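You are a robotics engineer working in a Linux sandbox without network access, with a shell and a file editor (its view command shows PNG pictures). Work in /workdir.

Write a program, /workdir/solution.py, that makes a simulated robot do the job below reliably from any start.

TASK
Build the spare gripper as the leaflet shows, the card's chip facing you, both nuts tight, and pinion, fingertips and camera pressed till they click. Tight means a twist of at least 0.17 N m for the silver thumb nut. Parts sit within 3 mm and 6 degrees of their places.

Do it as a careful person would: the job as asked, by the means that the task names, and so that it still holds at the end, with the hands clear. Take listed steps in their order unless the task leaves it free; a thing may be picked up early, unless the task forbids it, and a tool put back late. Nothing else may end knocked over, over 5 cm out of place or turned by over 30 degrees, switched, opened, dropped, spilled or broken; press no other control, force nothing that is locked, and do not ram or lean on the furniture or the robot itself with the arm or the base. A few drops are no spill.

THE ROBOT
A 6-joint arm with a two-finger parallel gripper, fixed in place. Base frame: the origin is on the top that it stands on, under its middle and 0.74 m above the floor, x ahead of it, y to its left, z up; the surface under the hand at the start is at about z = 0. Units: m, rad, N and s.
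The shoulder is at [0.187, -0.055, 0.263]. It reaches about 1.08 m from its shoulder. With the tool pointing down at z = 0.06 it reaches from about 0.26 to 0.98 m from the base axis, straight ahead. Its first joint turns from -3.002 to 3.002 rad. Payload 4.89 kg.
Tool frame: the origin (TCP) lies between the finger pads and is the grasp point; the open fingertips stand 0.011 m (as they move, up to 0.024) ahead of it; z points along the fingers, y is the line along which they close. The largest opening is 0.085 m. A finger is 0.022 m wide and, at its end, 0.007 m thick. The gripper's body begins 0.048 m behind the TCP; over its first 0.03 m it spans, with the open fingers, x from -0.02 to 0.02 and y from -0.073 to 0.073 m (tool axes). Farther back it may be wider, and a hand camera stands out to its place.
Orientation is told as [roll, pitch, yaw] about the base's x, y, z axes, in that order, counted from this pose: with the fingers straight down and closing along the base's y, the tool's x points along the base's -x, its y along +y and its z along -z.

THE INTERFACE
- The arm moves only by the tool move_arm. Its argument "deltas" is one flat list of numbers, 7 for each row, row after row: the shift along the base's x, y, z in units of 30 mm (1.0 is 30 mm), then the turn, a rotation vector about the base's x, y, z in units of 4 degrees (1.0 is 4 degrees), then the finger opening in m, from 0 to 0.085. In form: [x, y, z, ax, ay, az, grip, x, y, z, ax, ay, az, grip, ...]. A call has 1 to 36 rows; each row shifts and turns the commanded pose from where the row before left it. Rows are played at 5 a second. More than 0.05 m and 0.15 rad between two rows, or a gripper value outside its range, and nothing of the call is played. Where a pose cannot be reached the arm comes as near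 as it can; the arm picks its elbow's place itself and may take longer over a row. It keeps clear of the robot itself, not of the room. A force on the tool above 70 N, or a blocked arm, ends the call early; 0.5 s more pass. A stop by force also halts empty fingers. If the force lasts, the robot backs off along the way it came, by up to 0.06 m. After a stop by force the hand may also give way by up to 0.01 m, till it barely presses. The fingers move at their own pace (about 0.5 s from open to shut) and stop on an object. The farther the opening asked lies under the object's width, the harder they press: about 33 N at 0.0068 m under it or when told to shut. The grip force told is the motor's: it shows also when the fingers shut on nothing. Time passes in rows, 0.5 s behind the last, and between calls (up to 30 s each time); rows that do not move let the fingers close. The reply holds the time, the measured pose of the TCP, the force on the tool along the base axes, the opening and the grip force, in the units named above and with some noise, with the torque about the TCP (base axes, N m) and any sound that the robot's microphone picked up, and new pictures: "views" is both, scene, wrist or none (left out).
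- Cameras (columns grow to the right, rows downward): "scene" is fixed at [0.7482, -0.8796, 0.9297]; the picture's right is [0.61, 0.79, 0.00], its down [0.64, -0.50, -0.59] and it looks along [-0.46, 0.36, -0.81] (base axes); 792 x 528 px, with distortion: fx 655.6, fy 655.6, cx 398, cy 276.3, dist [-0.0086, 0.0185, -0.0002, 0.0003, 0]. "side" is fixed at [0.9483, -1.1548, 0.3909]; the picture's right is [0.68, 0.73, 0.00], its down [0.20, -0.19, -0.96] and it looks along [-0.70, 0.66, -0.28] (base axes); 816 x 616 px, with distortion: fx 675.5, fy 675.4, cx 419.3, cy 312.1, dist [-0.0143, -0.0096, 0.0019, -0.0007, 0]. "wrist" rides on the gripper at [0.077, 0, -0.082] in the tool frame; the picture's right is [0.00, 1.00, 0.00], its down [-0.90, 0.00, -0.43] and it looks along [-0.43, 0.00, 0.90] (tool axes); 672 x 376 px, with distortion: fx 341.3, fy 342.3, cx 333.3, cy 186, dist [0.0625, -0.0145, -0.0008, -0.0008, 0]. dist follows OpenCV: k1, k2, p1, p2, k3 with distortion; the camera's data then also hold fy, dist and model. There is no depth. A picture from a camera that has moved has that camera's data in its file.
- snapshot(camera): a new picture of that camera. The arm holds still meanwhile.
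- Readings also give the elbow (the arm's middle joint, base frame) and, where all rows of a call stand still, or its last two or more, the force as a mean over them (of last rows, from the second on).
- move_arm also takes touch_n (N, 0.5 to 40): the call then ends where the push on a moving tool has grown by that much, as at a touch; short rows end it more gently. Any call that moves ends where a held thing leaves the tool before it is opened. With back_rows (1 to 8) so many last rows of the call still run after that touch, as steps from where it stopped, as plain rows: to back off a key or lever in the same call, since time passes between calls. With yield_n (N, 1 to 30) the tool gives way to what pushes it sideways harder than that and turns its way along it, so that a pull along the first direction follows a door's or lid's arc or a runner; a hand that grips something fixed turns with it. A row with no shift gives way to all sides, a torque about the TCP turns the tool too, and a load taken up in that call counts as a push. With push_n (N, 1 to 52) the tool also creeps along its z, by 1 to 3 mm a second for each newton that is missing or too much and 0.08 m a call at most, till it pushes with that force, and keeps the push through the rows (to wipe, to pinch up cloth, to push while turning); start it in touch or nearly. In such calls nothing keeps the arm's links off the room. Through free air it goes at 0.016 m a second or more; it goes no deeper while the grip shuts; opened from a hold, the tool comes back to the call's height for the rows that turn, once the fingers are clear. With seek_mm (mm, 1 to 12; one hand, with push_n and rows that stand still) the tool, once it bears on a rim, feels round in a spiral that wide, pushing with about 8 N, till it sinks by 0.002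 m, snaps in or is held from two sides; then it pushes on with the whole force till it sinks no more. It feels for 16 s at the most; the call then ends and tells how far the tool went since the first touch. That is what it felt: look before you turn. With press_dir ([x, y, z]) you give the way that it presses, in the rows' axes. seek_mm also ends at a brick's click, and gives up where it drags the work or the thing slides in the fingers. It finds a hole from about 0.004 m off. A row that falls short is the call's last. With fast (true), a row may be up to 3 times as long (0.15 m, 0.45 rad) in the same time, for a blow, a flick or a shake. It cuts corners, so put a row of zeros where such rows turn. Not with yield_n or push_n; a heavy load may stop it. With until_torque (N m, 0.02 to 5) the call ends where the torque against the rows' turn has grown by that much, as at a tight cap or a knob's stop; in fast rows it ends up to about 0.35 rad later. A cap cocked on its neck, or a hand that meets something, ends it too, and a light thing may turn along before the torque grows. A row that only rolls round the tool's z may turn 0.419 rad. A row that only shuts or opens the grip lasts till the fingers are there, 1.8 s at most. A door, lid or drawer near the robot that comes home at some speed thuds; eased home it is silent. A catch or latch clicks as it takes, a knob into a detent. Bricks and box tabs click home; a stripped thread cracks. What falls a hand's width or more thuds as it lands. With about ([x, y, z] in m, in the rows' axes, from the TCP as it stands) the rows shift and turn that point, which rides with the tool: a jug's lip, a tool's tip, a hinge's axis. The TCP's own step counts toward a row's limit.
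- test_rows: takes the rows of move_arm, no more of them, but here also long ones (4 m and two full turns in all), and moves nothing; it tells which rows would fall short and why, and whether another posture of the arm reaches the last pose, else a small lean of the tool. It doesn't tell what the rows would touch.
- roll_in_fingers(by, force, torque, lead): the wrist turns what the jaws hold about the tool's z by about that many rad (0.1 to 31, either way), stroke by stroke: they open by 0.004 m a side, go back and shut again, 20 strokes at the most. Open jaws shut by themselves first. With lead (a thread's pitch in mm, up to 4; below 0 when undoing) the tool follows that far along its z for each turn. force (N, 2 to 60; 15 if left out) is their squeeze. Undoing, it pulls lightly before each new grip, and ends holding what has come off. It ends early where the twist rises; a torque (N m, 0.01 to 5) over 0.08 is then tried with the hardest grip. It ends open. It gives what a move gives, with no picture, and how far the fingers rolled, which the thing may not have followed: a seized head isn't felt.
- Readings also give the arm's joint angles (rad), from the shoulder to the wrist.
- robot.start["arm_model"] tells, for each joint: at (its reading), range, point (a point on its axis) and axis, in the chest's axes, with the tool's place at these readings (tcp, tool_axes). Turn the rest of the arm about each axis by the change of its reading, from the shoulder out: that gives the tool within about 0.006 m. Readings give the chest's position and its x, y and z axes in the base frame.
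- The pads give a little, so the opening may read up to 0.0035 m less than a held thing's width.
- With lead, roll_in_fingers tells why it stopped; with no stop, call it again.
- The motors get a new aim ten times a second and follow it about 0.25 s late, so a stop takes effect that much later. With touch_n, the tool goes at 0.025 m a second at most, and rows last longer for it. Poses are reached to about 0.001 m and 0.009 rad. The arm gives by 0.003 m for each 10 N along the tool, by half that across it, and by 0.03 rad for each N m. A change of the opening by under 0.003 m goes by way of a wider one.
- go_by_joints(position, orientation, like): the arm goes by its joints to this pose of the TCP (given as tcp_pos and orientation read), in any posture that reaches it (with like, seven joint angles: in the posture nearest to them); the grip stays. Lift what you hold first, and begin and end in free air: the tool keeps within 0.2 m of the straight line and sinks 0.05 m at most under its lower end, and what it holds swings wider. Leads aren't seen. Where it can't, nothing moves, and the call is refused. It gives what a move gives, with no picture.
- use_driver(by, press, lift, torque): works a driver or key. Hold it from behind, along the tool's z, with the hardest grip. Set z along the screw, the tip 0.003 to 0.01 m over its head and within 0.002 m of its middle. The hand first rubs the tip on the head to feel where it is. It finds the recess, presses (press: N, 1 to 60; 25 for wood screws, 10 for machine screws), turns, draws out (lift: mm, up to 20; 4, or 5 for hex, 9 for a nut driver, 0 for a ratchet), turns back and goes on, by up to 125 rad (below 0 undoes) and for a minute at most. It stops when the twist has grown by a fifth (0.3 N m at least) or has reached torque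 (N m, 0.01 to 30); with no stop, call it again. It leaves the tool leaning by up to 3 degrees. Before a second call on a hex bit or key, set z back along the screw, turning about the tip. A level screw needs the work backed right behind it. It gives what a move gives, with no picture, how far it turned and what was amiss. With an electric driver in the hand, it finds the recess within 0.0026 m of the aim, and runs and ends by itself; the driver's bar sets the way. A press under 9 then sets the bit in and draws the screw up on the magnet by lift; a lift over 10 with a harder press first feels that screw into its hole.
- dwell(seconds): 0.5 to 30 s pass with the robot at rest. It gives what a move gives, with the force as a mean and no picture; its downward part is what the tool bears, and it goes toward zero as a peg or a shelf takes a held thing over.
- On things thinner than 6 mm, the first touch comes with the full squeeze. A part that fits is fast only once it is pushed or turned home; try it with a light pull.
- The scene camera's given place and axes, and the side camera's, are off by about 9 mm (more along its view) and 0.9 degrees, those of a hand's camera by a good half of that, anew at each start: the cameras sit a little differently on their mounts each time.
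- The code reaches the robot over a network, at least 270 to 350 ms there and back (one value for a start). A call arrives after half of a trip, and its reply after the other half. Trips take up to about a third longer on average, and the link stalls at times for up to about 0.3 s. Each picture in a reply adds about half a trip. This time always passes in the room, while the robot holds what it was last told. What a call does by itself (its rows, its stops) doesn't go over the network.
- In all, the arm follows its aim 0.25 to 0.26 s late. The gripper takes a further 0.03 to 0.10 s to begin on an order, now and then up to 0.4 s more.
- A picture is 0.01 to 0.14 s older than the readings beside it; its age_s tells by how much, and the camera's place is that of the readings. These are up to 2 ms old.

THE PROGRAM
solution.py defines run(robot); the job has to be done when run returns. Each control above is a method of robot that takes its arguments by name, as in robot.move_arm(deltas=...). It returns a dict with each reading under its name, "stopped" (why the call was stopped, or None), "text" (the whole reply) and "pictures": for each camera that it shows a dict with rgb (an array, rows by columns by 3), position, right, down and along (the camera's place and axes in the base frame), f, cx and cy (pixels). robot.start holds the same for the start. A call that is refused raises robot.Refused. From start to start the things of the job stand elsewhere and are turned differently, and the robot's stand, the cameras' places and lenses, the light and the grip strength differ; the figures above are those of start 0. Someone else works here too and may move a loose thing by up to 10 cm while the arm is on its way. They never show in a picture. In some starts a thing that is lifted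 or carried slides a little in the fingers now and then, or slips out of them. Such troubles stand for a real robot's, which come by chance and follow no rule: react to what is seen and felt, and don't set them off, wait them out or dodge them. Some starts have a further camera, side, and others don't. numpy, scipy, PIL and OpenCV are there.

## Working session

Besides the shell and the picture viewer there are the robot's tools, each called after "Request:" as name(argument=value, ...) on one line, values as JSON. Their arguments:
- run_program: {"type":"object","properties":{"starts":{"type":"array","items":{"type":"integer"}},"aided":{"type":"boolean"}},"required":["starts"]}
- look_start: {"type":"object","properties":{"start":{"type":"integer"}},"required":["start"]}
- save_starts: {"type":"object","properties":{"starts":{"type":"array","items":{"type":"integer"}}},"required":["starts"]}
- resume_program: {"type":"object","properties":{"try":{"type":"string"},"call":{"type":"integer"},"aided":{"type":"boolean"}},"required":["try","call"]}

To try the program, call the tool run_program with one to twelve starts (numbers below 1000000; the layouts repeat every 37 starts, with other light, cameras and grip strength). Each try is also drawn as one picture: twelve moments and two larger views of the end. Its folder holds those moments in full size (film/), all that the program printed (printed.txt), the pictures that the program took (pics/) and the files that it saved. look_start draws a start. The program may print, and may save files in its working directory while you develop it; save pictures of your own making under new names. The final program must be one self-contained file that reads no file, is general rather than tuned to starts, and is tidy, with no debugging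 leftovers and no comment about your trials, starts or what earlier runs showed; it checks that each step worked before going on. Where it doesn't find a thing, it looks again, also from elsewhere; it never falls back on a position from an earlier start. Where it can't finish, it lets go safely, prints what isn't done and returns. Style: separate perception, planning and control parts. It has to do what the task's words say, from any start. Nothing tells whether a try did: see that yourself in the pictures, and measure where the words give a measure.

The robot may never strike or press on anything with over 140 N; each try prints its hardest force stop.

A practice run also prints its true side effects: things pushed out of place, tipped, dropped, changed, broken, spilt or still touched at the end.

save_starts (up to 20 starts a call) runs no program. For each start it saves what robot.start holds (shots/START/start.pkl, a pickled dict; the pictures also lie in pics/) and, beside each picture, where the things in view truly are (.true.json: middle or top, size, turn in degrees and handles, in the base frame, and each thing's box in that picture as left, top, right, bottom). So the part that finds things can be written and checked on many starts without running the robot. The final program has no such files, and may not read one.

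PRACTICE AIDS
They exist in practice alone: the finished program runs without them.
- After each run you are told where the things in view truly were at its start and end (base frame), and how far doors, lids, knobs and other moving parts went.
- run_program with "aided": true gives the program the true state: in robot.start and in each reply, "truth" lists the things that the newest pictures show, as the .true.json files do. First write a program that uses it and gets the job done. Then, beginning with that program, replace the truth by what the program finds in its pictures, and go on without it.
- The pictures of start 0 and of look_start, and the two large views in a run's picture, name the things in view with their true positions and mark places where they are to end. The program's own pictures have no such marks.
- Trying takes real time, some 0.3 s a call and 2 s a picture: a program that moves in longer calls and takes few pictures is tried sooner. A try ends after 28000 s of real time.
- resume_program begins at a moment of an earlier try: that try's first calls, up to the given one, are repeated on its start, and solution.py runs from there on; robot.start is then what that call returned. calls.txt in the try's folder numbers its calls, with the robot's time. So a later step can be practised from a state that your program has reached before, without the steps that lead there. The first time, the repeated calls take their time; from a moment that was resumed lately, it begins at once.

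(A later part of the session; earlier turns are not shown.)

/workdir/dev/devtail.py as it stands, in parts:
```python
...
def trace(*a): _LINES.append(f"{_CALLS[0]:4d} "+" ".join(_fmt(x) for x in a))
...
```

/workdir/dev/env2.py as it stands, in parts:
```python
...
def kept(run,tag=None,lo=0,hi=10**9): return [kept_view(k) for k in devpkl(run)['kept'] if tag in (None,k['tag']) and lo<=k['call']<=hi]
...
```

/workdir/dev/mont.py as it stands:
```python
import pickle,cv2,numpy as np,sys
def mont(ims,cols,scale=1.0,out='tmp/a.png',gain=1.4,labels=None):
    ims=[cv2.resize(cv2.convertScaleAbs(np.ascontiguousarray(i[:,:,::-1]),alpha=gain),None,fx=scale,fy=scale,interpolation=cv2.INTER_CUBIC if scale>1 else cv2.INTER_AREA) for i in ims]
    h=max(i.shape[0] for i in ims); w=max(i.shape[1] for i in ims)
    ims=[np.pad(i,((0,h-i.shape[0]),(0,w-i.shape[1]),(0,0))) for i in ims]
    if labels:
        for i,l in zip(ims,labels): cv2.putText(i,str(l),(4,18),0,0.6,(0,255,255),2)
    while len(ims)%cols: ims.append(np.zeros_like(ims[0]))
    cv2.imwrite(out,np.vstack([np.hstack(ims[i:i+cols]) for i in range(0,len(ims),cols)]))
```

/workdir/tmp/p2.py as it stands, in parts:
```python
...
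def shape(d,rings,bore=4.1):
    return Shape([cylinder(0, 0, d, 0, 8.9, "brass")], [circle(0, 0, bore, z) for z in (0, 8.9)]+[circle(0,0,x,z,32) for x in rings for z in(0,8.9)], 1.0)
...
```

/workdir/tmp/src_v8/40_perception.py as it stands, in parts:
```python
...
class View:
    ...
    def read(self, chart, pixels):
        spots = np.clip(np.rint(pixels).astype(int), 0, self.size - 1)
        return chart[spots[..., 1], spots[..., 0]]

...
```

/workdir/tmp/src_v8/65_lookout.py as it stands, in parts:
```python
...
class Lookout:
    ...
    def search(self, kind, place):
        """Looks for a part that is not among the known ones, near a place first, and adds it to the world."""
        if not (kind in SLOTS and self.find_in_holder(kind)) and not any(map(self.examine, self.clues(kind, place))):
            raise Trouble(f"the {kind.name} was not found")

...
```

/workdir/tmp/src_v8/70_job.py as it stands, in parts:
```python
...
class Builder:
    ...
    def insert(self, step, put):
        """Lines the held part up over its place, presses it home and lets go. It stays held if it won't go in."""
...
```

View /workdir/runs/031_start55/film.png

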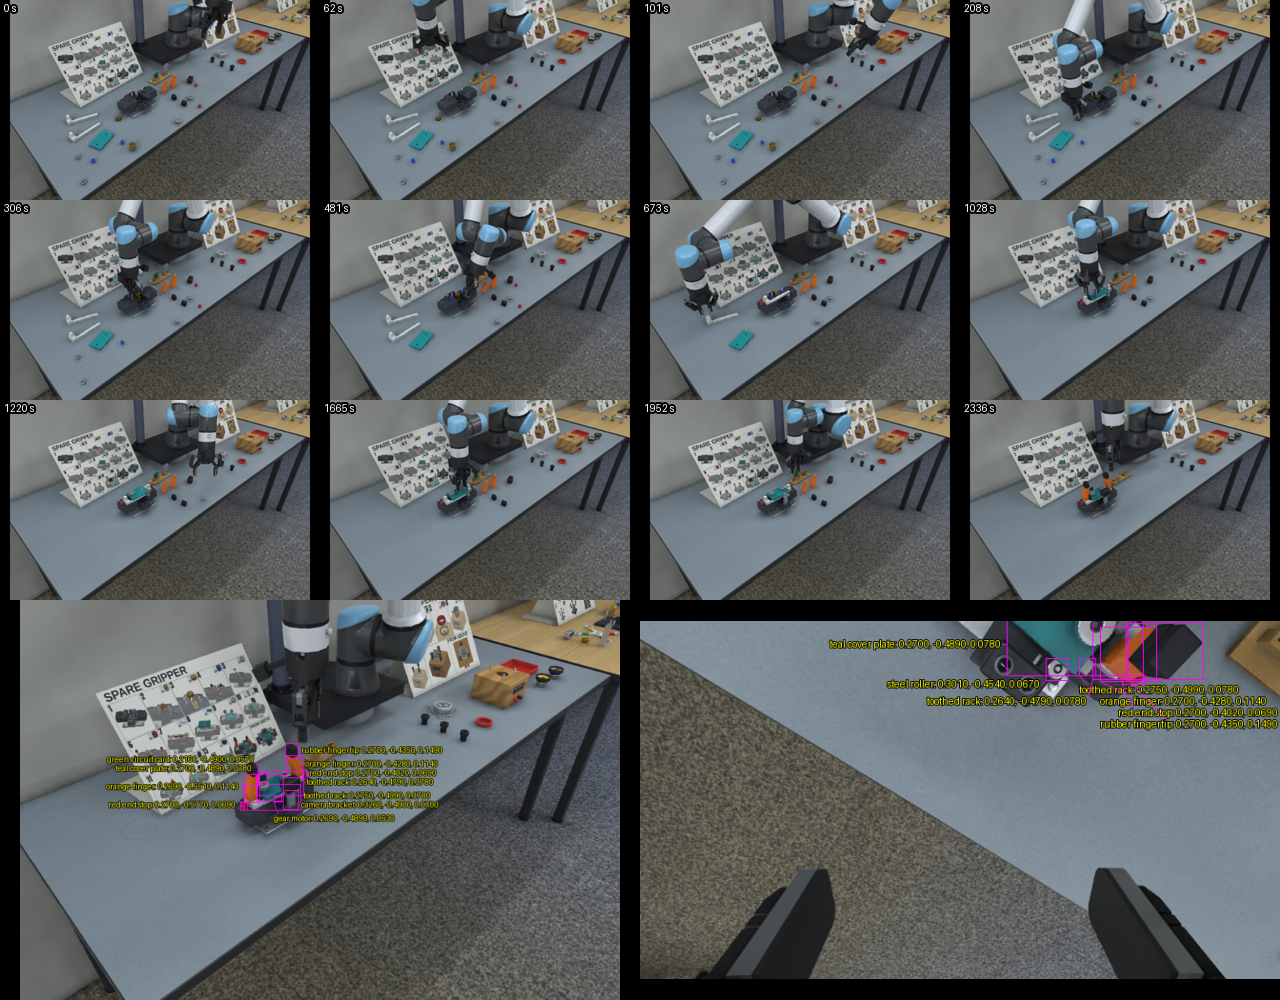

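```bash
cd /workdir && f(){ awk -v a=$2 -v b=$3 '$1>=a && $1<=b' runs/031_start$1/trace.txt | cut -c1-200; echo; }; f 52 228 262; f 59 70 108; f 60 346 386; f 60 52 80
```

```text
 229   slid home -0.11 [-0.34 0.05 0.28]
 231   placed [0.07 0.30 0.24] 0.87 1 False
 232 cover pick [318.8 -689.9 3.8] w 55.70 yaw -82.86 lean 0.00 0.67 0.50
 233   sight [-0.02 0.05 -0.00] 0.89
 234   sight [0.07 0.01 0.00] 0.97
 236   sight [0.14 0.11 0.00] 0.97
 237   closed 55.70 [-0.19 0.07 0.21]
 238      > stopped in row 12: the held thing left the tool; the commanded pose is now the measured one
 238 LOST [319.1 -689.7 3.9]
 251   examine cover [320.6 -689.0 3.8] [0.00 0.00 1.00] 0.94 [[[320.6 -689.0 3.8] [-0.00 0.00 1.0] 0.94]]
 252 cover pick [320.6 -689.0 3.8] w 55.70 yaw -82.22 lean 0.00 0.22 0.50
 254   sight [0.06 -0.10 0.00] 0.96
 255   sight [0.04 0.03 0.00] 0.96
 257   sight [0.04 0.18 -0.00] 0.97
 258   closed 56.30 [0.12 -0.03 1.9]
 260   put goal [0.00 0.00 1.0] yaw -89.96 lean 0.40 0.50

  72   placed [-0.25 0.54 0.41] 0.74 1 True
  73 left spacer pick [324.1 -762.2 5.7] w 13.70 yaw -29.96 lean 0.00 0.71 0.48
  74   sight [-0.10 0.17 -0.00] 0.94
  75   sight [0.07 -0.06 -0.00] 0.83
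  78   sight [-0.06 0.12 0.00] 0.83
  79   closed 14.20 [0.11 0.04 -0.20]
  80 LOST [323.9 -762.2 5.7]
  82      > stopped in row 1: the held thing left the tool; the commanded pose is now the measured one
  82 HINDERED stopped in row 1: the held thing left the tool; the commanded pose is now the measured one [321.4 -760.3 61.2]
  85   REVIEW rack [271.1 -752.4 15.3]
  93   examine rack [271.1 -752.4 15.3] [0.00 -0.00 1.00] 0.73 [[[249.0 -700.0 15.3] [0.00 0.00 1.0] 0.73]]
 104   examine spacer [355.1 -778.3 5.7] [-0.00 0.00 1.0] 0.89 [[[355.0 -778.3 5.7] [-0.00 0.00 1.0] 0.89]]
 105 left spacer pick [355.0 -778.3 5.7] w 13.70 yaw 15.04 lean 0.00 0.71 0.45
 107   sight [-0.19 0.01 -0.00] 0.95
 108   sight [0.00 0.44 0.00] 0.85

 347   placed [0.22 -0.04 2.3] 0.76 1 False
 353   placed [-0.14 -0.10 -0.34] 0.74 3 False
 354 card pick [198.1 -310.6 30.7] w 35.80 yaw -0.85 lean 5.60 0.96 0.46
 355   sight [-1.3 -2.1 0.15] 0.28
 355 LOST [198.1 -310.6 30.7]
 364   in holder card 0.55
 365 card pick [196.9 -312.9 30.8] w 35.80 yaw 179.18 lean 0.94 0.96 0.45
 367   sight [-0.52 -0.03 0.03] 0.67
 368   sight [0.43 0.01 0.01] 0.72
 371   sight [0.18 0.04 -0.01] 0.79
 372   closed 36.00 [-0.03 -0.05 0.29]
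 375   put goal [0.00 0.00 1.0] yaw -180.00 lean 0.47 0.35
 379   touch 14.11 [0.60 1.0 -0.70] False
 380   push 13.71 [-0.07 3.0 7.5] False
 381      > the tool went since the first touch: [0.0007, 0.0, -0.0003]
 381   seek -0.59 [-0.24 0.19 6.9] False None
 385   placed [0.24 -0.43 0.51] 0.46 1 False
 386 left finger pick [277.3 -229.1 36.3] w 19.50 yaw -66.33 lean 0.00 1.10 0.50

  52   sight [-0.26 -0.05 0.00] 0.63
  53   sight [0.12 -0.16 0.00] 0.72
  56   sight [0.17 0.01 0.00] 0.65
  57   closed 23.00 [-0.09 -0.01 -0.10]
  59   put goal [0.00 -0.00 -1.0] yaw -75.00 lean 0.01 0.39
  60      > stopped in row 19: the held thing left the tool; the commanded pose is now the measured one
  60 LOST [333.1 -570.6 85.0]
  70   examine pinion [356.5 -609.1 4.4] [0.00 -0.00 1.0] 0.58 [[[355.5 -608.1 4.5] [0.00 0.00 1.0] 0.58]]
  71 pinion pick [355.5 -608.1 4.5] w 23.90 yaw -76.44 lean 0.00 0.79 0.50
  74   sight [0.34 -0.09 0.00] 0.61
  75   sight [-0.24 0.17 0.00] 0.73
  77   sight [0.18 -0.03 0.00] 0.69
  78   closed 23.30 [0.02 -0.32 0.23]
  80   put goal [0.00 -0.00 -1.0] yaw -75.00 lean 0.00 0.45
```

```bash
cd /workdir && python3 - <<'E'
import glob,re,numpy as np
rows=[]
for d in sorted(glob.glob('runs/0[23]*')):
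    try: t=open(d+'/trace.txt').read()
    except OSError: continue
    m=re.search(r' survey .*',t)
    if not m: continue
    parts=re.findall(r'([a-z ]{4})(\d\.\d\d)',m[0][m[0].rindex('['):])
    s=[(float(v),n) for n,v in parts if n!='leaf']
    sight=[float(x) for x in re.findall(r'sight \[.*\] (\d\.\d+)',t)]
    placed=[float(x) for x in re.findall(r'placed \[.*\] (\d\.\d+)',t)]
    rows.append((np.mean([v for v,_ in s]),d[5:],len(s),sorted(s)[:3],sight and round(np.median(sight),2),placed and sorted(placed)[:3],'SECOND' in t))
rows.sort()
for r in rows[:14]+rows[-2:]: print(round(r[0],2),*r[1:])
print(len(rows),np.round([r[0] for r in rows],2))
E
```

```text
0.43 021_start29 12 [(0.06, 'card'), (0.34, 'roll'), (0.35, 'brac')] 0.7 [0.3, 0.33, 0.72] True
0.71 022_start19 21 [(0.05, 'card'), (0.63, 'came'), (0.64, 'brac')] [] [] False
0.72 031_start60 21 [(0.02, 'card'), (0.61, 'pini'), (0.67, 'roll')] 0.81 [0.46, 0.54, 0.68] False
0.73 027_start51 21 [(0.03, 'card'), (0.63, 'brac'), (0.68, 'came')] 0.8 [0.51, 0.59, 0.62] False
0.74 024_start18 21 [(0.09, 'card'), (0.67, 'came'), (0.68, 'fing')] 0.74 [0.61, 0.83] False
0.74 028_start46 21 [(0.05, 'card'), (0.67, 'fing'), (0.67, 'fing')] 0.72 [] False
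0.74 027_start41 21 [(0.14, 'card'), (0.67, 'roll'), (0.69, 'came')] 0.8 [0.62, 0.64, 0.65] False
0.74 026_start27 21 [(0.06, 'card'), (0.65, 'came'), (0.66, 'fing')] 0.86 [0.7, 0.8, 0.83] False
0.74 021_start18 21 [(0.13, 'card'), (0.65, 'came'), (0.68, 'fing')] 0.8 [0.59, 0.6, 0.64] False
0.75 024_start24 21 [(0.19, 'card'), (0.61, 'roll'), (0.63, 'came')] 0.77 [0.57, 0.81] False
0.75 028_start48 21 [(0.31, 'card'), (0.58, 'moto'), (0.68, 'came')] 0.79 [0.54, 0.56, 0.59] True
0.75 025_start27 21 [(0.06, 'card'), (0.65, 'fing'), (0.66, 'came')] 0.88 [0.72, 0.78, 0.79] False
0.75 027_start66 21 [(0.0, 'card'), (0.65, 'came'), (0.69, 'rack')] 0.79 [0.57, 0.59, 0.69] False
0.76 020_start6 21 [(0.17, 'card'), (0.61, 'pini'), (0.65, 'came')] 0.82 [0.59, 0.59, 0.72] True
0.81 020_start5 21 [(0.31, 'card'), (0.7, 'came'), (0.7, 'pini')] 0.84 [0.58, 0.63, 0.72] False
0.81 021_start14 21 [(0.18, 'card'), (0.7, 'came'), (0.73, 'brac')] 0.82 [0.15, 0.15, 0.15] False
59 [0.43 0.71 0.72 0.73 0.74 0.74 0.74 0.74 0.74 0.75 0.75 0.75 0.75 0.76
 0.76 0.76 0.76 0.77 0.77 0.77 0.77 0.77 0.77 0.77 0.77 0.77 0.78 0.78
 0.78 0.78 0.78 0.78 0.78 0.78 0.78 0.78 0.78 0.78 0.79 0.79 0.79 0.79
 0.79 0.79 0.79 0.79 0.79 0.79 0.79 0.79 0.8  0.8  0.8  0.8  0.8  0.8
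 0.8  0.81 0.81]
```

```bash
cd /workdir && ls tmp/*.png | head -40; ls runs/031_start63 runs/031_start63/film; ls runs | head -30; cat tmp/leaf.py | head -30
```

```text
tmp/a.png
tmp/a1.png
tmp/b.png
tmp/c.png
tmp/g0.png
tmp/g1.png
tmp/g2.png
tmp/g3.png
runs/031_start63:
calls.txt
dev.pkl
film
film.png
pics
printed.txt
solution.py
trace.txt

runs/031_start63/film:
00_0s.png
01_44s.png
02_90s.png
03_174s.png
04_254s.png
05_358s.png
06_501s.png
07_693s.png
08_955s.png
09_1226s.png
10_1439s.png
11_1669s.png
003_start4
004_start0
005_start0
006_start0
007_start0
008_start0
009_start1
009_start12
009_start13
009_start2
009_start3
009_start4
009_start5
009_start8
010_start1
011_start1
012_start1
013_start0
014_start0
015_start1
015_start10
015_start2
015_start4
015_start5
015_start6
015_start8
015_start9
017_start1
017_start11
017_start14
import sys,pickle,json,glob; sys.path.insert(0,'dev')
import numpy as np,cv2
from mont import mont
ims=[pickle.load(open(f'shots/{s}/start.pkl','rb'))['pictures']['scene']['rgb'] for s in (2,7,9,14,17,21,26,30,33)]
mont(ims,3,0.8,gain=1.2)
```

```bash
cd /workdir && for d in runs/00[3-9]* runs/01[0-3]*; do echo $d $(ls $d/*.png $d/pics/*.png 2>/dev/null | wc -l) $(ls $d | tr '\n' ' ' | cut -c1-100); done; head -30 dev/ex1.py dev/ex2.py | cut -c1-200; cat dev/mont.py
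```

```text
runs/003_start4 3 pics
runs/004_start0 27 calls.txt film film.png log.pkl pics printed.txt solution.py
runs/005_start0 53 calls.txt film film.png log.pkl pics printed.txt solution.py
runs/006_start0 20 calls.txt film film.png log.pkl pics printed.txt solution.py
runs/007_start0 4 calls.txt film film.png pics printed.txt solution.py
runs/008_start0 5 calls.txt film film.png pics printed.txt solution.py
runs/009_start1 11 calls.txt film film.png log.pkl pics printed.txt solution.py
runs/009_start12 11 calls.txt film film.png log.pkl pics printed.txt solution.py
runs/009_start13 11 calls.txt film film.png log.pkl pics printed.txt solution.py
runs/009_start2 11 calls.txt film film.png log.pkl pics printed.txt solution.py
runs/009_start3 11 calls.txt film film.png log.pkl pics printed.txt solution.py
runs/009_start4 11 calls.txt film film.png log.pkl pics printed.txt solution.py
runs/009_start5 11 calls.txt film film.png log.pkl pics printed.txt solution.py
runs/009_start8 11 calls.txt film film.png log.pkl pics printed.txt solution.py
runs/010_start1 4 calls.txt film film.png pics printed.txt solution.py
runs/011_start1 4 calls.txt film film.png log.pkl pics printed.txt solution.py
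runs/012_start1 4 calls.txt film film.png log.pkl pics printed.txt solution.py
runs/013_start0 32 calls.txt dev.pkl film film.png pics printed.txt solution.py trace.txt
==> dev/ex1.py <==
def run(robot):
    a=Arm(robot)
    BL=np.array([0.064,-0.724,0.0]);BR=np.array([0.019,-0.305,0.0]);TL=np.array([-0.104,-0.737,0.252])
    u=(BR-BL); v=TL-BL; v-=u*(u@v)/(u@u)
    n=np.cross(u,v); n/=np.linalg.norm(n)
    yaw=np.arctan2(n[1],n[0])-np.pi
    print(n,yaw)
    a.go([0.2,-0.5,0.35])
    a.go([0.2,-0.5,0.35],down(-1.5))
    a.go([0.2,-0.5,0.35],down(yaw))
    R=down(yaw,-np.radians(30))
    a.go([0.2,-0.5,0.30],R)
    a.look_at(BL+u*0.5+v*0.5,R,0.33,still=2); a.snap('all')
    for j,fv in enumerate([0.72,0.45,0.18]):
        for fu in ([0.13,0.31,0.5,0.69,0.87] if j%2==0 else [0.87,0.69,0.5,0.31,0.13]):
            a.look_at(BL+u*fu+v*fv,R,0.15,still=2); a.snap('leaf')
    a.go([0.2,-0.5,0.25],R)
    H=np.array([0.28,-0.49,0.04])
    for y in [-np.pi,-2.36,-1.57,-0.78,0,0.78]:
        a.look_at(H,down(y),0.2,still=2); a.snap('house')
    a.look_at(H,down(0,np.radians(25.4)),0.2,still=2); a.snap('house')
    a.save()

==> dev/ex2.py <==
def run(robot):
    a=Arm(robot)
    def view(t,yaw,pitch,zmin,dist=0.15,tag='',up=0.0):
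        R=down(np.radians(yaw),np.radians(pitch))
        c=np.array([0.077,0,-0.082]); ax=np.array([-0.43,0,0.903])
        ax=ry(up)@ax
        while True:
            p=np.array(t)-R@(c+ax*dist)
            pts=np.array([[0.011,0,0.012],[-0.011,0,0.012],[0.11,0,-0.06],[0.04,0,-0.05]])
            if (p+pts@R.T)[:,2].min()>zmin: break
            dist+=0.005
        if abs(yaw-view.yaw)>150: a.go(a.p,down(np.radians((yaw+view.yaw)/2)))
        view.yaw=yaw
        a.go(p,R,still=2); r=a.snap(tag); a.log[-1]['read']={k:v for k,v in a.r.items() if k not in('pictures','truth')}
        print(tag,yaw,pitch,np.round(np.array(a.r['tcp_pos'])-p,4),np.round(Rot.from_matrix(a.pose()[1]@R.T).as_rotvec(),4))
    view.yaw=0
    a.go([0.3,-0.47,0.35])
    H=[0.26,-0.465,0.05]
    for yaw,pitch in [(0,0),(-45,25),(-90,0),(-135,-15),(-180,0),(-180,-25),(-180,25),(-225,0),(-90,25),(0,-20),(45,0)]:
        view(H,yaw,pitch,0.105,0.19,'house')
    for t,tag,z in [([0.41,-0.67,0.01],'motor',0.055),([0.38,-0.76,0.005],'small',0.05),([0.245,-0.775,0.01],'rack',0.05)]:
        for yaw,pitch in ([(0,20),(0,-20),(-90,0),(-180,-25),(-180,10)] if tag!='small' else [(-180,0),(-90,-20),(0,0)]):
            view(t,yaw,pitch,z,0.15,tag)
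    a.go([0.3,-0.6,0.2]); a.go([0.35,-0.35,0.2])
    for t,tag,z in [([0.41,-0.28,0.01],'tips',0.05),([0.225,-0.32,0.035],'finger',0.1),([0.17,-0.3,0.04],'holder',0.1)]:
        for yaw,pitch in ([(-180,-30),(-180,15),(-120,-20),(-60,-15),(0,10)] if tag!='finger' else [(0,0),(-60,-20),(-130,-30),(-180,-35),(-230,-25)]):
            view(t,yaw,pitch,z,0.15,tag)
    a.go([0.4,-0.5,0.3],down(-0.8))
    a.go([0.62,-0.82,0.3],down(-0.8),still=2); a.snap('hand','side')
    for g in [0.05,0.025,0.012,0.0]:
import pickle,cv2,numpy as np,sys
def mont(ims,cols,scale=1.0,out='tmp/a.png',gain=1.4,labels=None):
    ims=[cv2.resize(cv2.convertScaleAbs(np.ascontiguousarray(i[:,:,::-1]),alpha=gain),None,fx=scale,fy=scale,interpolation=cv2.INTER_CUBIC if scale>1 else cv2.INTER_AREA) for i in ims]
    h=max(i.shape[0] for i in ims); w=max(i.shape[1] for i in ims)
    ims=[np.pad(i,((0,h-i.shape[0]),(0,w-i.shape[1]),(0,0))) for i in ims]
    if labels:
        for i,l in zip(ims,labels): cv2.putText(i,str(l),(4,18),0,0.6,(0,255,255),2)
    while len(ims)%cols: ims.append(np.zeros_like(ims[0]))
    cv2.imwrite(out,np.vstack([np.hstack(ims[i:i+cols]) for i in range(0,len(ims),cols)]))
```

```bash
cd /workdir && ls runs/004_start0/pics | grep png | head -30 | tr '\n' ' '; python3 - <<'E'
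import sys,glob,cv2; sys.path.insert(0,'dev')
from mont import mont
fs=sorted(glob.glob('runs/004_start0/pics/*wrist*.png'))
print(len(fs))
ims=[cv2.imread(f)[:,:,::-1] for f in fs]
mont([ims[i] for i in (1,2)]+[ims[i] for i in (11,12,13,14,15,16)],2,1.0,gain=1.1)
E
```

```text
000_scene.png 000_side.png 000_wrist.png 007_wrist.png 010_wrist.png 012_wrist.png 014_wrist.png 017_wrist.png 019_wrist.png 021_wrist.png 024_wrist.png 026_wrist.png 028_wrist.png 031_wrist.png 033_wrist.png 036_wrist.png 038_wrist.png 040_wrist.png 043_wrist.png 046_wrist.png 049_wrist.png 051_wrist.png 054_wrist.png 056_wrist.png 059_wrist.png 061_wrist.png 24
```

View /workdir/tmp/a.png

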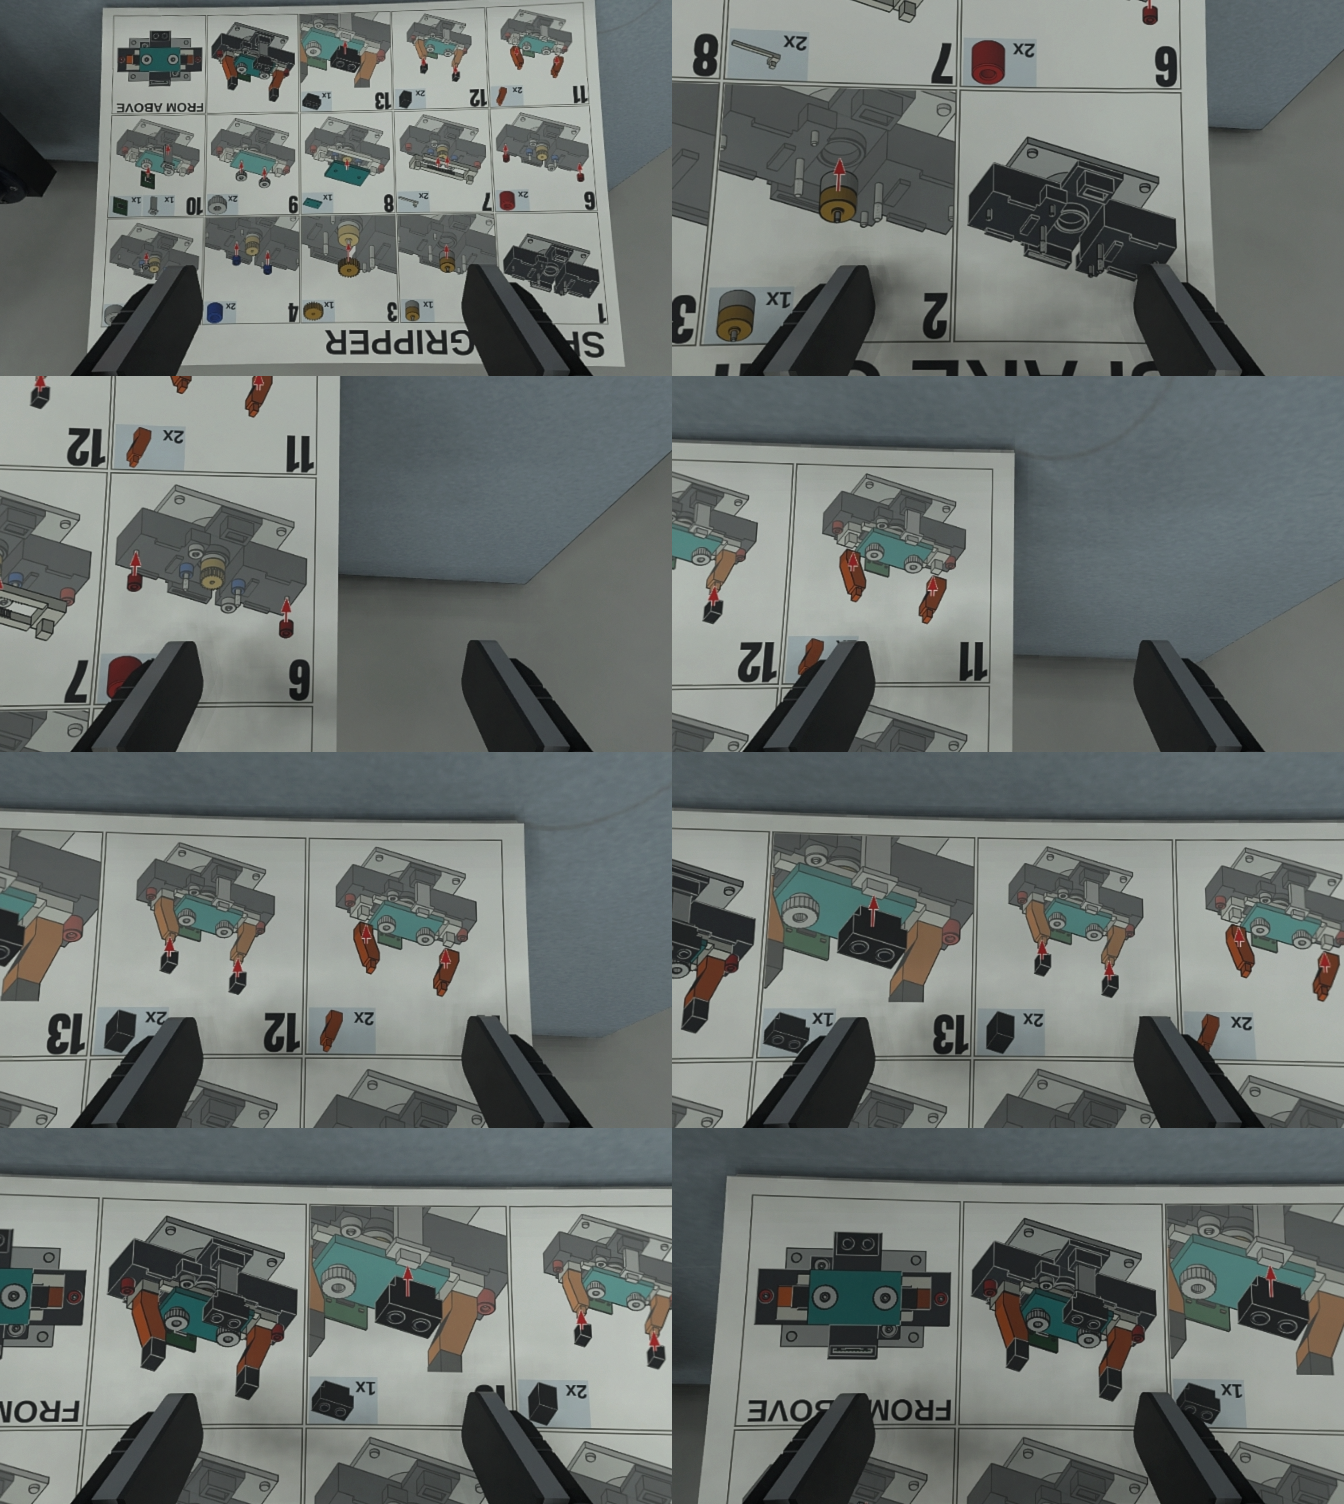

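```bash
cd /workdir && cat > tmp/r9.py <<'E'
exec(open('/workdir/dev/env2.py').read())
fs=sorted(glob.glob('runs/004_start0/pics/*wrist*.png'))
im=cv2.imread(fs[16])[::-1,::-1,::-1]
a=cv2.resize(np.ascontiguousarray(im[85:310,175:610]),None,fx=3,fy=3,interpolation=cv2.INTER_CUBIC)
a=(255*(a/255.)**0.6).astype(np.uint8)
vs=kept('031_start63','inspect')
b=[cv2.resize((255*(np.clip(v.image,0,255)/255.)**0.6).astype(np.uint8)[20:340,150:520],None,fx=1.18,fy=1.18,interpolation=cv2.INTER_CUBIC) for v in vs[:3]]
b=np.hstack(b); W=max(a.shape[1],b.shape[1])
cv2.imwrite('tmp/a.png',np.vstack([np.pad(x,((0,0),(0,W-x.shape[1]),(0,0))) for x in (a,b)])[:,:,::-1])
E
python3 tmp/r9.py
```

```text
(no output)
```

View /workdir/tmp/a.png

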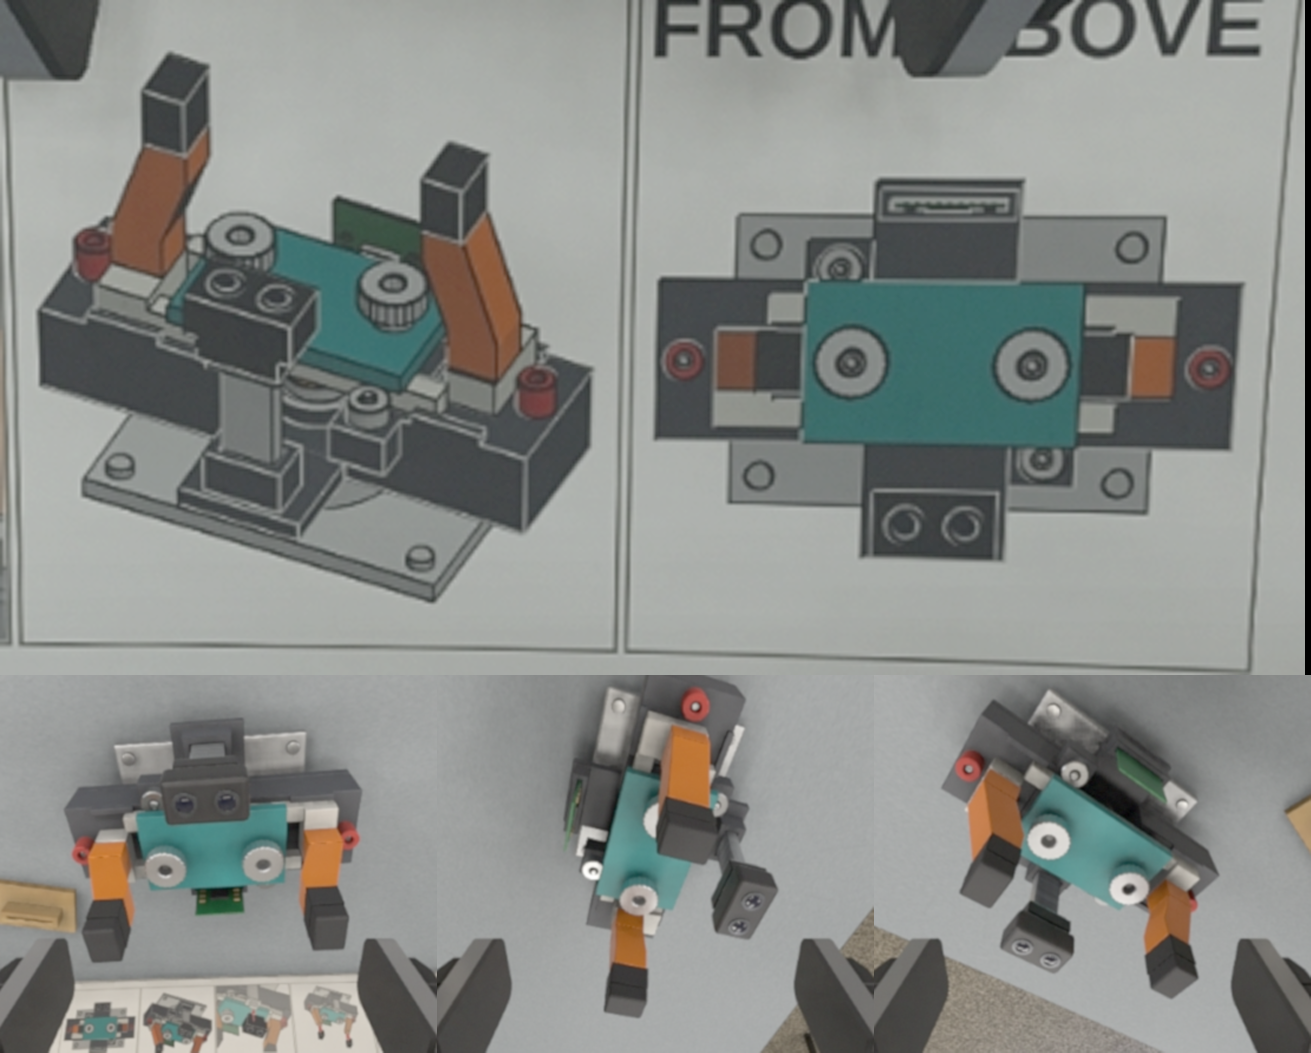

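```bash
cd /workdir && cat src/20_shape.py && sed -n 1,260p src/40_perception.py
```

```text
# ======================================================================================
# Shapes: unions of convex solids, with the edges that a camera can see of them
# ======================================================================================

@dataclass
class Solid:
    corners: np.ndarray
    colour: str
    edges: list = field(default_factory=list)
    cylinder: tuple = None

    def planes(self):
        return np.unique(np.round(ConvexHull(self.corners).equations, 7), axis=0)


def loft(lower, upper, colour):
    """The solid between two polygons whose corners correspond."""
    lower, upper = np.array(lower, float) * MM, np.array(upper, float) * MM
    edges = []
    for i in range(len(lower)):
        edges += [(lower[i - 1], lower[i]), (upper[i - 1], upper[i]), (lower[i], upper[i])]
    return Solid(np.vstack([lower, upper]), colour, edges)


def rectangle(x, y, length, width, z):
    return [(x + a * length / 2, y + b * width / 2, z) for a, b in ((-1, -1), (1, -1), (1, 1), (-1, 1))]


def box(x, y, length, width, bottom, top, colour):
    return loft(rectangle(x, y, length, width, bottom), rectangle(x, y, length, width, top), colour)


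def circle(x, y, diameter, z, sides=16):
    angles = (np.arange(sides) + 0.5) * 2 * np.pi / sides
    return np.c_[x + diameter / 2 * np.cos(angles), y + diameter / 2 * np.sin(angles), np.full(sides, z)]


def cylinder(x, y, diameter, bottom, top, colour):
    corners = np.vstack([circle(x, y, diameter, bottom), circle(x, y, diameter, top)])
    return Solid(corners * MM, colour, cylinder=tuple(np.array([x, y, diameter / 2, bottom, top]) * MM))


class Shape:
    """Solids, and outlines on their faces (the rims of holes), sampled for matching with pictures."""

    def __init__(self, solids, outlines=(), spacing=1.5):
        self.solids = solids
        self.spacing = spacing * MM
        self.corners = np.vstack([solid.corners for solid in solids])
        self.low, self.high = self.corners.min(0), self.corners.max(0)
        self.middle = (self.low + self.high) / 2
        self.radius = norm(self.corners - self.middle).max()
        self._stack_planes()
        self._sample_edges([np.array(outline, float) * MM for outline in outlines])

    def _stack_planes(self):
        planes = [solid.planes() for solid in self.solids]
        self.planes = np.zeros((len(planes), max(map(len, planes)), 4), np.float32)
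        self.planes[:, :, 3] = -1
        for i, rows in enumerate(planes):
            self.planes[i, :len(rows)] = rows

    def _steps(self, length, least=1):
        count = max(least, int(length / self.spacing))
        return (np.arange(count) + 0.5) / count

    def _line(self, start, end):
        along = self._steps(norm(end - start))[:, None]
        return np.c_[start + along * (end - start), np.tile(unit(end - start), (len(along), 1))]

    def _ring(self, x, y, radius, z):
        angles = self._steps(2 * np.pi * radius, 12) * 2 * np.pi
        cos, sin, zero = np.cos(angles), np.sin(angles), 0 * angles
        return np.c_[x + radius * cos, y + radius * sin, z + zero, -sin, cos, zero]

    def _sample_edges(self, outlines):
        samples = [self._line(outline[i - 1], outline[i]) for outline in outlines for i in range(len(outline))]
        flanks = []
        for solid in self.solids:
            for start, end in solid.edges:
                line = self._line(start, end)
                samples.append(line[self._is_crease(line[:, :3], line[:, 3:])])
            if solid.cylinder:
                x, y, radius, bottom, top = solid.cylinder
                samples += [self._ring(x, y, radius, z) for z in (bottom, top)]
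                heights = bottom + self._steps(top - bottom) * (top - bottom)
                flanks += [(x, y, z, side * radius) for z in heights for side in (-1, 1)]
        self.edge_points, self.edge_tangents = np.hsplit(np.vstack(samples), 2)
        self.flanks = np.array(flanks).reshape(-1, 4)
        self.surface_points = np.vstack([self.corners, self.edge_points, self.flanks[::4, :3]])
        self.sparse_points = np.vstack([self.corners, self.edge_points[::max(1, round(6 * MM / self.spacing))]])

    @cached_property
    def centre(self):
        """Its centre of mass."""
        volumes = [ConvexHull(solid.corners).volume for solid in self.solids]
        return np.average([solid.corners.mean(0) for solid in self.solids], axis=0, weights=volumes)

    def steady_faces(self, jolt=9 * DEG):
        """The planes of its hull on which it stays lying, even when it is tipped by the jolt."""
        planes = ConvexHull(self.corners).equations
        normals, offsets = planes[:, :3], planes[:, 3]
        depths = -(normals @ self.centre + offsets)[:, None]
        sines = np.sqrt(np.maximum(0, 1 - (normals @ normals.T) ** 2))
        overhangs = (self.centre + depths * normals) @ normals.T + offsets + np.tan(jolt) * depths * sines
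        return planes[overhangs.max(1) < 1e-6]

    def _heights(self, points):
        """The height of each point over each face of each solid."""
        normals = self.planes[:, :, :3].reshape(-1, 3)
        heights = points.astype(np.float32) @ normals.T
        return heights.reshape((len(points),) + self.planes.shape[:2]) + self.planes[:, :, 3]

    def distance(self, points):
        """How far, at least, each point lies outside the shape (below zero: inside)."""
        return self._heights(points).max(2).min(1)

    def _is_crease(self, points, tangents):
        """False where an edge is buried or runs flush between two solids."""
        first = unit(np.cross(tangents, (0.31, 0.52, 0.8)))
        second = np.cross(tangents, first)
        angles = (np.arange(36) * np.pi / 18)[:, None, None]
        probes = points + 0.2 * MM * (np.cos(angles) * first + np.sin(angles) * second)
        inside = (self.distance(probes.reshape(-1, 3)) < 0).reshape(36, -1).sum(0)
        return (abs(inside - 18) > 1) & (inside < 35)

    def _passages(self, points, ends, margin):
        """Where lines from the points (0) through the ends (1) enter and leave each solid, grown by the margin."""
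        start = self._heights(points) - np.float32(margin)
        rate = self._heights(ends) - np.float32(margin) - start
        crossing = -start / np.where(abs(rate) < 1e-9, np.float32(1e-9), rate)
        return np.where(rate <= -1e-9, crossing, 0).max(2), np.where(rate > -1e-9, crossing, 1).min(2)

    def hides(self, points, eye, margin=-0.15 * MM):
        """Which of the points the shape, grown by the margin, hides from the eye (all in its frame)."""
        enter, leave = self._passages(points, eye[None], margin)
        return (np.maximum(enter, 0) < np.minimum(leave, 1)).any(1)

    def way_out(self, points, direction, margin):
        """How far the points must go in a direction till the shape, grown by the margin, lies behind them all."""
        enter, leave = self._passages(points, points + direction, margin)
        return float(leave[np.maximum(enter, 0) < leave].max(initial=0.0))

    def edges(self, eye):
        """Points and tangents of all edges, with the cylinders' flanks as the eye sees them."""
        centres, radii = self.flanks[:, :3], self.flanks[:, 3:]
        toward = (eye - centres) * (1, 1, 0)
        reach = np.maximum(norm(toward)[:, None], abs(radii) + 1e-6)
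        toward = toward / reach
        across = np.cross((0, 0, 1), toward)
        flanks = centres + radii ** 2 / reach * toward + radii * np.sqrt(1 - (radii / reach) ** 2) * across
        upward = np.tile((0.0, 0.0, 1.0), (len(flanks), 1))
        return np.vstack([self.edge_points, flanks]), np.vstack([self.edge_tangents, upward])


# ======================================================================================
# Perception: things are found by their colours and edges, then fitted to the edges
# ======================================================================================

# The logarithms of red over green and of blue over green, counted from the bench's colour.
HUES = {"red": (1.16, -0.11), "orange": (0.75, -1.0), "brass": (0.3, -1.1), "wood": (0.3, -0.6),
        "green": (-0.65, -0.58), "teal": (-0.96, -0.03), "blue": (-0.38, 0.65)}
DIRECTIONS = 8
ACROSS = np.array([(0, 1), (-1, 0)])  # turns a direction in a picture by a right angle
BORDER = 200  # pixels round a chart, for the outlines that reach beyond the picture
MOST_POSES = 20_000_000  # that are weighed in one search for a thing that lies askew
FIXED = 1e-7

# How far a fit may shift a thing along its pivot's axes, and turn it about them.
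ON_A_SURFACE = (0.02, 0.02, FIXED, FIXED, FIXED, 0.3)
ANYHOW = (0.01, 0.01, 0.01, 0.3, 0.3, 0.3)
IN_A_SLOT = (1 * MM, 1 * MM, FIXED, 0.1, 0.01, 0.03)
ON_ITS_SEAT = (0.3 * MM, 0.3 * MM, 2 * MM, 0.01, 0.01, 0.02)
ON_ITS_RUNNER = (0.3 * MM, 5 * MM, 0.1 * MM, 0.003, 0.003, 0.005)
HELD_FAST = (0.3 * MM, 0.3 * MM, 0.3 * MM, 0.003, 0.003, 0.005)
BETWEEN_THE_PADS = (1 * MM, 0.3 * MM, 2 * MM, 0.005, 0.05, 0.005)
CAMERA_PLAY = (0.006, 0.006, 0.006, 0.01, 0.01, 0.01)


class View:
    """A picture, its camera, and what rides in front of that camera."""

    def __init__(self, picture, riders=(), correction=np.eye(4)):
        self.told = np.eye(4)
        axes = np.array([picture["right"], picture["down"], picture["along"]], float).T
        self.told[:3, :3] = Rotation.from_matrix(axes).as_matrix()
        self.told[:3, 3] = picture["position"]
        self.camera = self.told @ correction
        self.focal = np.array([picture["f"], picture.get("fy", picture["f"])], float)
        self.centre = np.array([picture["cx"], picture["cy"]], float)
        self.distortion = np.array(picture.get("dist", np.zeros(5)), float)
        self.image = cv2.GaussianBlur(np.asarray(picture["rgb"], np.float32), (0, 0), 0.6)
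        self.size = np.array(self.image.shape[1::-1])
        self.riders = list(riders)
        self.masks = {}

    @property
    def eye(self):
        return self.camera[:3, 3]

    def pixels_of(self, points, camera=None):
        local = apply(inverse(self.camera if camera is None else camera), points)
        depth = np.maximum(local[..., 2], 1e-3)
        x, y = local[..., 0] / depth, local[..., 1] / depth
        k1, k2, p1, p2, k3 = self.distortion
        square = np.minimum(x * x + y * y, 2.0)
        radial = 1 + square * (k1 + square * (k2 + square * k3))
        bent = [x * radial + 2 * p1 * x * y + p2 * (square + 2 * x * x),
                y * radial + 2 * p2 * x * y + p1 * (square + 2 * y * y)]
        return np.stack(bent, -1) * self.focal + self.centre

    def points_at(self, pixels, height):
        """Where the pixels' rays meet a level plane."""
        matrix = np.array([[self.focal[0], 0, self.centre[0]], [0, self.focal[1], self.centre[1]], [0, 0, 1]])
        flat = cv2.undistortPoints(np.array(pixels, float).reshape(-1, 1, 2), matrix, self.distortion)[:, 0]
        rays = np.c_[flat, np.ones(len(flat))] @ self.camera[:3, :3].T
        return self.eye + rays * ((height - self.eye[2]) / np.minimum(rays[:, 2], -0.05))[:, None]

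    def holds(self, pixels, border=4):
        return ((pixels > border) & (pixels < self.size - 1 - border)).all(-1)

    def read(self, chart, pixels):
        spots = np.clip(np.rint(pixels).astype(int), 0, self.size - 1)
        return chart[spots[..., 1], spots[..., 0]]

    def scale_at(self, point):
        """Pixels for each metre."""
        return self.focal[0] / max((point - self.eye) @ self.camera[:3, 2], 0.05)

    def silhouette(self, things):
        mask = np.zeros(self.image.shape[:2], np.uint8)
        for thing in things:
            for solid in thing.kind.shape.solids:
                corners = apply(thing.frame, solid.corners)
                corners = corners[(corners - self.eye) @ self.camera[:3, 2] > 0.02]
                if len(corners) > 2:
                    outline = cv2.convexHull(np.rint(self.pixels_of(corners)).astype(np.int32))
                    cv2.fillConvexPoly(mask, outline, 1)
        return mask > 0

    @cached_property
    def riders_rim(self):
        mask = self.silhouette(self.riders)
        return grown(mask, 2) & grown(~mask, 2)

    @cached_property
    def gradients(self):
        return np.stack([cv2.Sobel(self.image, -1, *order, scale=1 / 8) for order in ((1, 0), (0, 1))], -1)

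    @cached_property
    def steepness(self):
        return np.sqrt((self.gradients ** 2).sum((2, 3)) / 3)

    @cached_property
    def grain(self):
        return max(0.7, float(np.percentile(self.steepness, 30)))

    @cached_property
    def edge_charts(self):
        """For each direction, how much of an edge across that direction lies at or beside each pixel."""
        rise = self.steepness - 0.8 * cv2.GaussianBlur(self.steepness, (0, 0), 2.0) - self.grain
        strength = np.maximum(rise, 0) / (abs(rise) + self.grain)
        charts = []
        for angle in np.arange(DIRECTIONS) * np.pi / DIRECTIONS:
            across = self.gradients @ np.float32([np.cos(angle), np.sin(angle)])
            share = (across ** 2).mean(2) / (self.steepness ** 2 + 1e-6)
            charts.append(cv2.dilate(strength * share ** 4, np.ones((3, 3), np.uint8)))
        return np.stack(charts)

    def edginess(self, pixels, normals):
        """From 0 to 1: how much of an edge across each normal lies at or beside each pixel."""
        spots = np.clip(np.rint(pixels).astype(int), 0, self.size - 1)
        return self.edge_charts[direction_of(normals), spots[..., 1], spots[..., 0]]

    @cached_property
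    def smooth(self):
        return cv2.blur(self.steepness, (7, 7)) < 2.5 * self.grain

    @cached_property
    def tints(self):
        """For each pixel: red over green, blue over green and brightness, counted from the bench's."""
        plain = self.image[self.smooth]
        bench = np.median(plain[plain[:, 1] > 0.6 * np.percentile(plain[:, 1], 80)], axis=0)
        ratio = np.log((self.image + 3) / (bench + 3))
        return np.stack([ratio[..., 0] - ratio[..., 1], ratio[..., 2] - ratio[..., 1], ratio.mean(2)], -1)

    def coloured(self, colour):
        if colour not in self.masks:
            self.masks[colour] = self._coloured(colour)
        return self.masks[colour]

    def _coloured(self, colour):
        hue, brightness = self.tints[..., :2], self.tints[..., 2]
        if colour in HUES:
            a, b = np.array(HUES[colour]) / np.dot(HUES[colour], HUES[colour])
            along = hue @ (a, b)
            return (along > 0.45) & (abs(hue @ (-b, a)) < 0.35 * along)
        grey = norm(hue) < 0.3
        if colour == "paper":
            warmth = cv2.blur(hue[..., 0] - hue[..., 1], (3, 3))
            return grey & (((warmth > 0.07) & (brightness > -0.2)) | (brightness > 0.35))
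        return grey & {"dark": brightness < -0.4, "silver": brightness > -1.3, "white": brightness > 0.0}[colour]

    @cached_property
    def bench(self):
        """The pixels within the outline of the bench's top."""
        plain = self.smooth & (norm(self.tints[..., :2]) < 0.07) & (abs(self.tints[..., 2]) < 0.45)
        plain = cv2.morphologyEx(plain.astype(np.uint8), cv2.MORPH_OPEN, np.ones((9, 9), np.uint8))
        mask = np.zeros_like(plain)
        if plain.any():
            cv2.fillConvexPoly(mask, cv2.convexHull(cv2.findNonZero(plain)), 1)
        return mask > 0


def grown(mask, pixels):
    size = 2 * int(pixels) + 1
    return cv2.dilate(mask.astype(np.uint8), np.ones((size, size), np.uint8)) > 0


def padded(charts):
    return np.pad(charts, ((0, 0), (BORDER, BORDER), (BORDER, BORDER)))


def visible_edges(view, thing, others=()):
    """The thing's edges that the view should show: points in its frame, their pixels, and normals there."""
    shape = thing.kind.shape
    eye = apply(inverse(thing.frame), view.eye)
    points, tangents = shape.edges(eye)
    placed = apply(thing.frame, points)
    pixels = view.pixels_of(placed)
    along = view.pixels_of(apply(thing.frame, points + tangents * MM)) - pixels
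    seen = view.holds(pixels) & (norm(along) > 0.25 * MM * view.scale_at(thing.middle))
    seen[seen] = ~shape.hides(points[seen], eye)
    sight = unit(thing.middle - view.eye)
    for other in list(others) + view.riders if seen.any() else ():
        toward = other.middle - view.eye
        if norm(toward - toward @ sight * sight) < other.kind.shape.radius + shape.radius:
            local = inverse(other.frame)
            margin = 1.0 * MM if other in view.riders else -0.15 * MM
            seen[seen] = ~other.kind.shape.hides(apply(local, placed[seen]), apply(local, view.eye), margin)
    return points[seen], pixels[seen], unit(along[seen] @ ACROSS)


def nearest_edges(view, pixels, normals, reach):
    """How far along each normal the picture has its nearest clear edge, and how much that edge counts."""
    steps = np.arange(-reach - 1, reach + 1.01, 0.5)
    profiles = 0
    for aside in (-1, 0, 1):
        line = (pixels + aside * normals @ ACROSS)[:, None] + steps[:, None] * normals[:, None]
        profiles = profiles + cv2.remap(view.image, line.astype(np.float32), None, cv2.INTER_CUBIC,
                                        borderMode=cv2.BORDER_REPLICATE) / 3
    slopes = norm(profiles[:, 2:] - profiles[:, :-2]) / np.sqrt(3)
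    before, here, after, steps = slopes[:, :-2], slopes[:, 1:-1], slopes[:, 2:], steps[2:-2]
    peaks = (here >= before) & (here > after) & (here > max(2.0, 1.5 * view.grain))
    merits = peaks * np.sqrt(here) * np.exp(-0.5 * (steps / (0.6 * reach)) ** 2)
    best = np.arange(len(pixels)), merits.argmax(1)
    bend = np.minimum(before[best] - 2 * here[best] + after[best], -1e-6)
    offsets = steps[best[1]] + 0.5 * np.clip(0.5 * (before[best] - after[best]) / bend, -0.5, 0.5)
    return offsets, peaks[best] * here[best] / (here[best] + 5)


def common_shift(view, pixels, normals, reach):
    """Like nearest_edges, for edges that may all be far off by the same shift."""
    steps = np.arange(-reach, reach + 1)
    shifts = np.stack(np.meshgrid(steps, steps), -1).reshape(-1, 2)
    few = slice(None, None, 1 + len(pixels) // 250)
    marks = view.edginess(pixels[few] + shifts[:, None], normals[few]).mean(1)
    best = shifts[np.argmax(marks * (1 - 0.15 * norm(shifts) / reach))]
    return normals @ best, np.ones(len(pixels))


def edge_equations(view, thing, others, pivot, reach):
    """How far the thing's edges lie from the picture's, and how that goes with its pose and the camera's."""
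    points, pixels, normals = visible_edges(view, thing, others)
    if len(points) < 8:
        return np.zeros((0, 12)), np.zeros(0), np.zeros(0)
    offsets, weights = (nearest_edges if reach < 10 else common_shift)(view, pixels, normals, reach)
    placed = apply(thing.frame, points)
    changes = [pose(change[:3], change[3:]) for change in np.eye(6) * 1e-5]
    moved = [view.pixels_of(apply(pivot @ change @ inverse(pivot), placed)) for change in changes]
    moved += [view.pixels_of(placed, view.camera @ change) for change in changes]
    return ((np.array(moved) - pixels) * normals).sum(2).T / 1e-5, offsets, weights


def fit(thing, views, others=(), freedom=ON_A_SURFACE, pivot=None, reaches=(4, 3, 2, 1.5), camera_freedom=None):
    """The thing moved onto the views' edges, as far as it is free to shift and turn along the pivot's axes.

    With camera_freedom, the place of the views' camera on its mount is corrected as well.
    """
    stiffness = (0.4 / np.r_[freedom, camera_freedom or (FIXED,) * 6]) ** 2
    pivot = pose(thing.middle) if pivot is None else pivot
    others = thing.apart_from(others)
    total = np.zeros(12)
    for reach in reaches if views else ():
        equations = [edge_equations(view, thing, others, pivot, reach) for view in views]
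        slopes, offsets, weights = map(np.concatenate, zip(*equations))
        step = np.zeros(12)
        for spread in reach * np.array([1, 0.5, 0.3, 0.2, 0.2, 0.2]):
            trust = weights ** 2 / (1 + ((offsets - slopes @ step) / spread) ** 2)
            step = np.linalg.solve(slopes.T @ (slopes * trust[:, None]) + np.diag(stiffness),
                                   slopes.T @ (trust * offsets) - stiffness * total)
        total += step
        moved = pivot @ pose(step[:3], step[3:6])
        thing, pivot = thing.at(moved @ inverse(pivot) @ thing.frame), moved
        for view in views if camera_freedom else ():
            view.camera = view.camera @ pose(step[6:9], step[9:])
    return thing


def colour_share(view, kind, pixels, normals):
    """The share of these edge pixels beside which the view has the kind's colour."""
    beside = pixels + np.array([-2, 0, 2])[:, None, None] * normals
    return view.read(view.coloured(kind.colour), beside).any(0).sum() / max(1, len(pixels))
```

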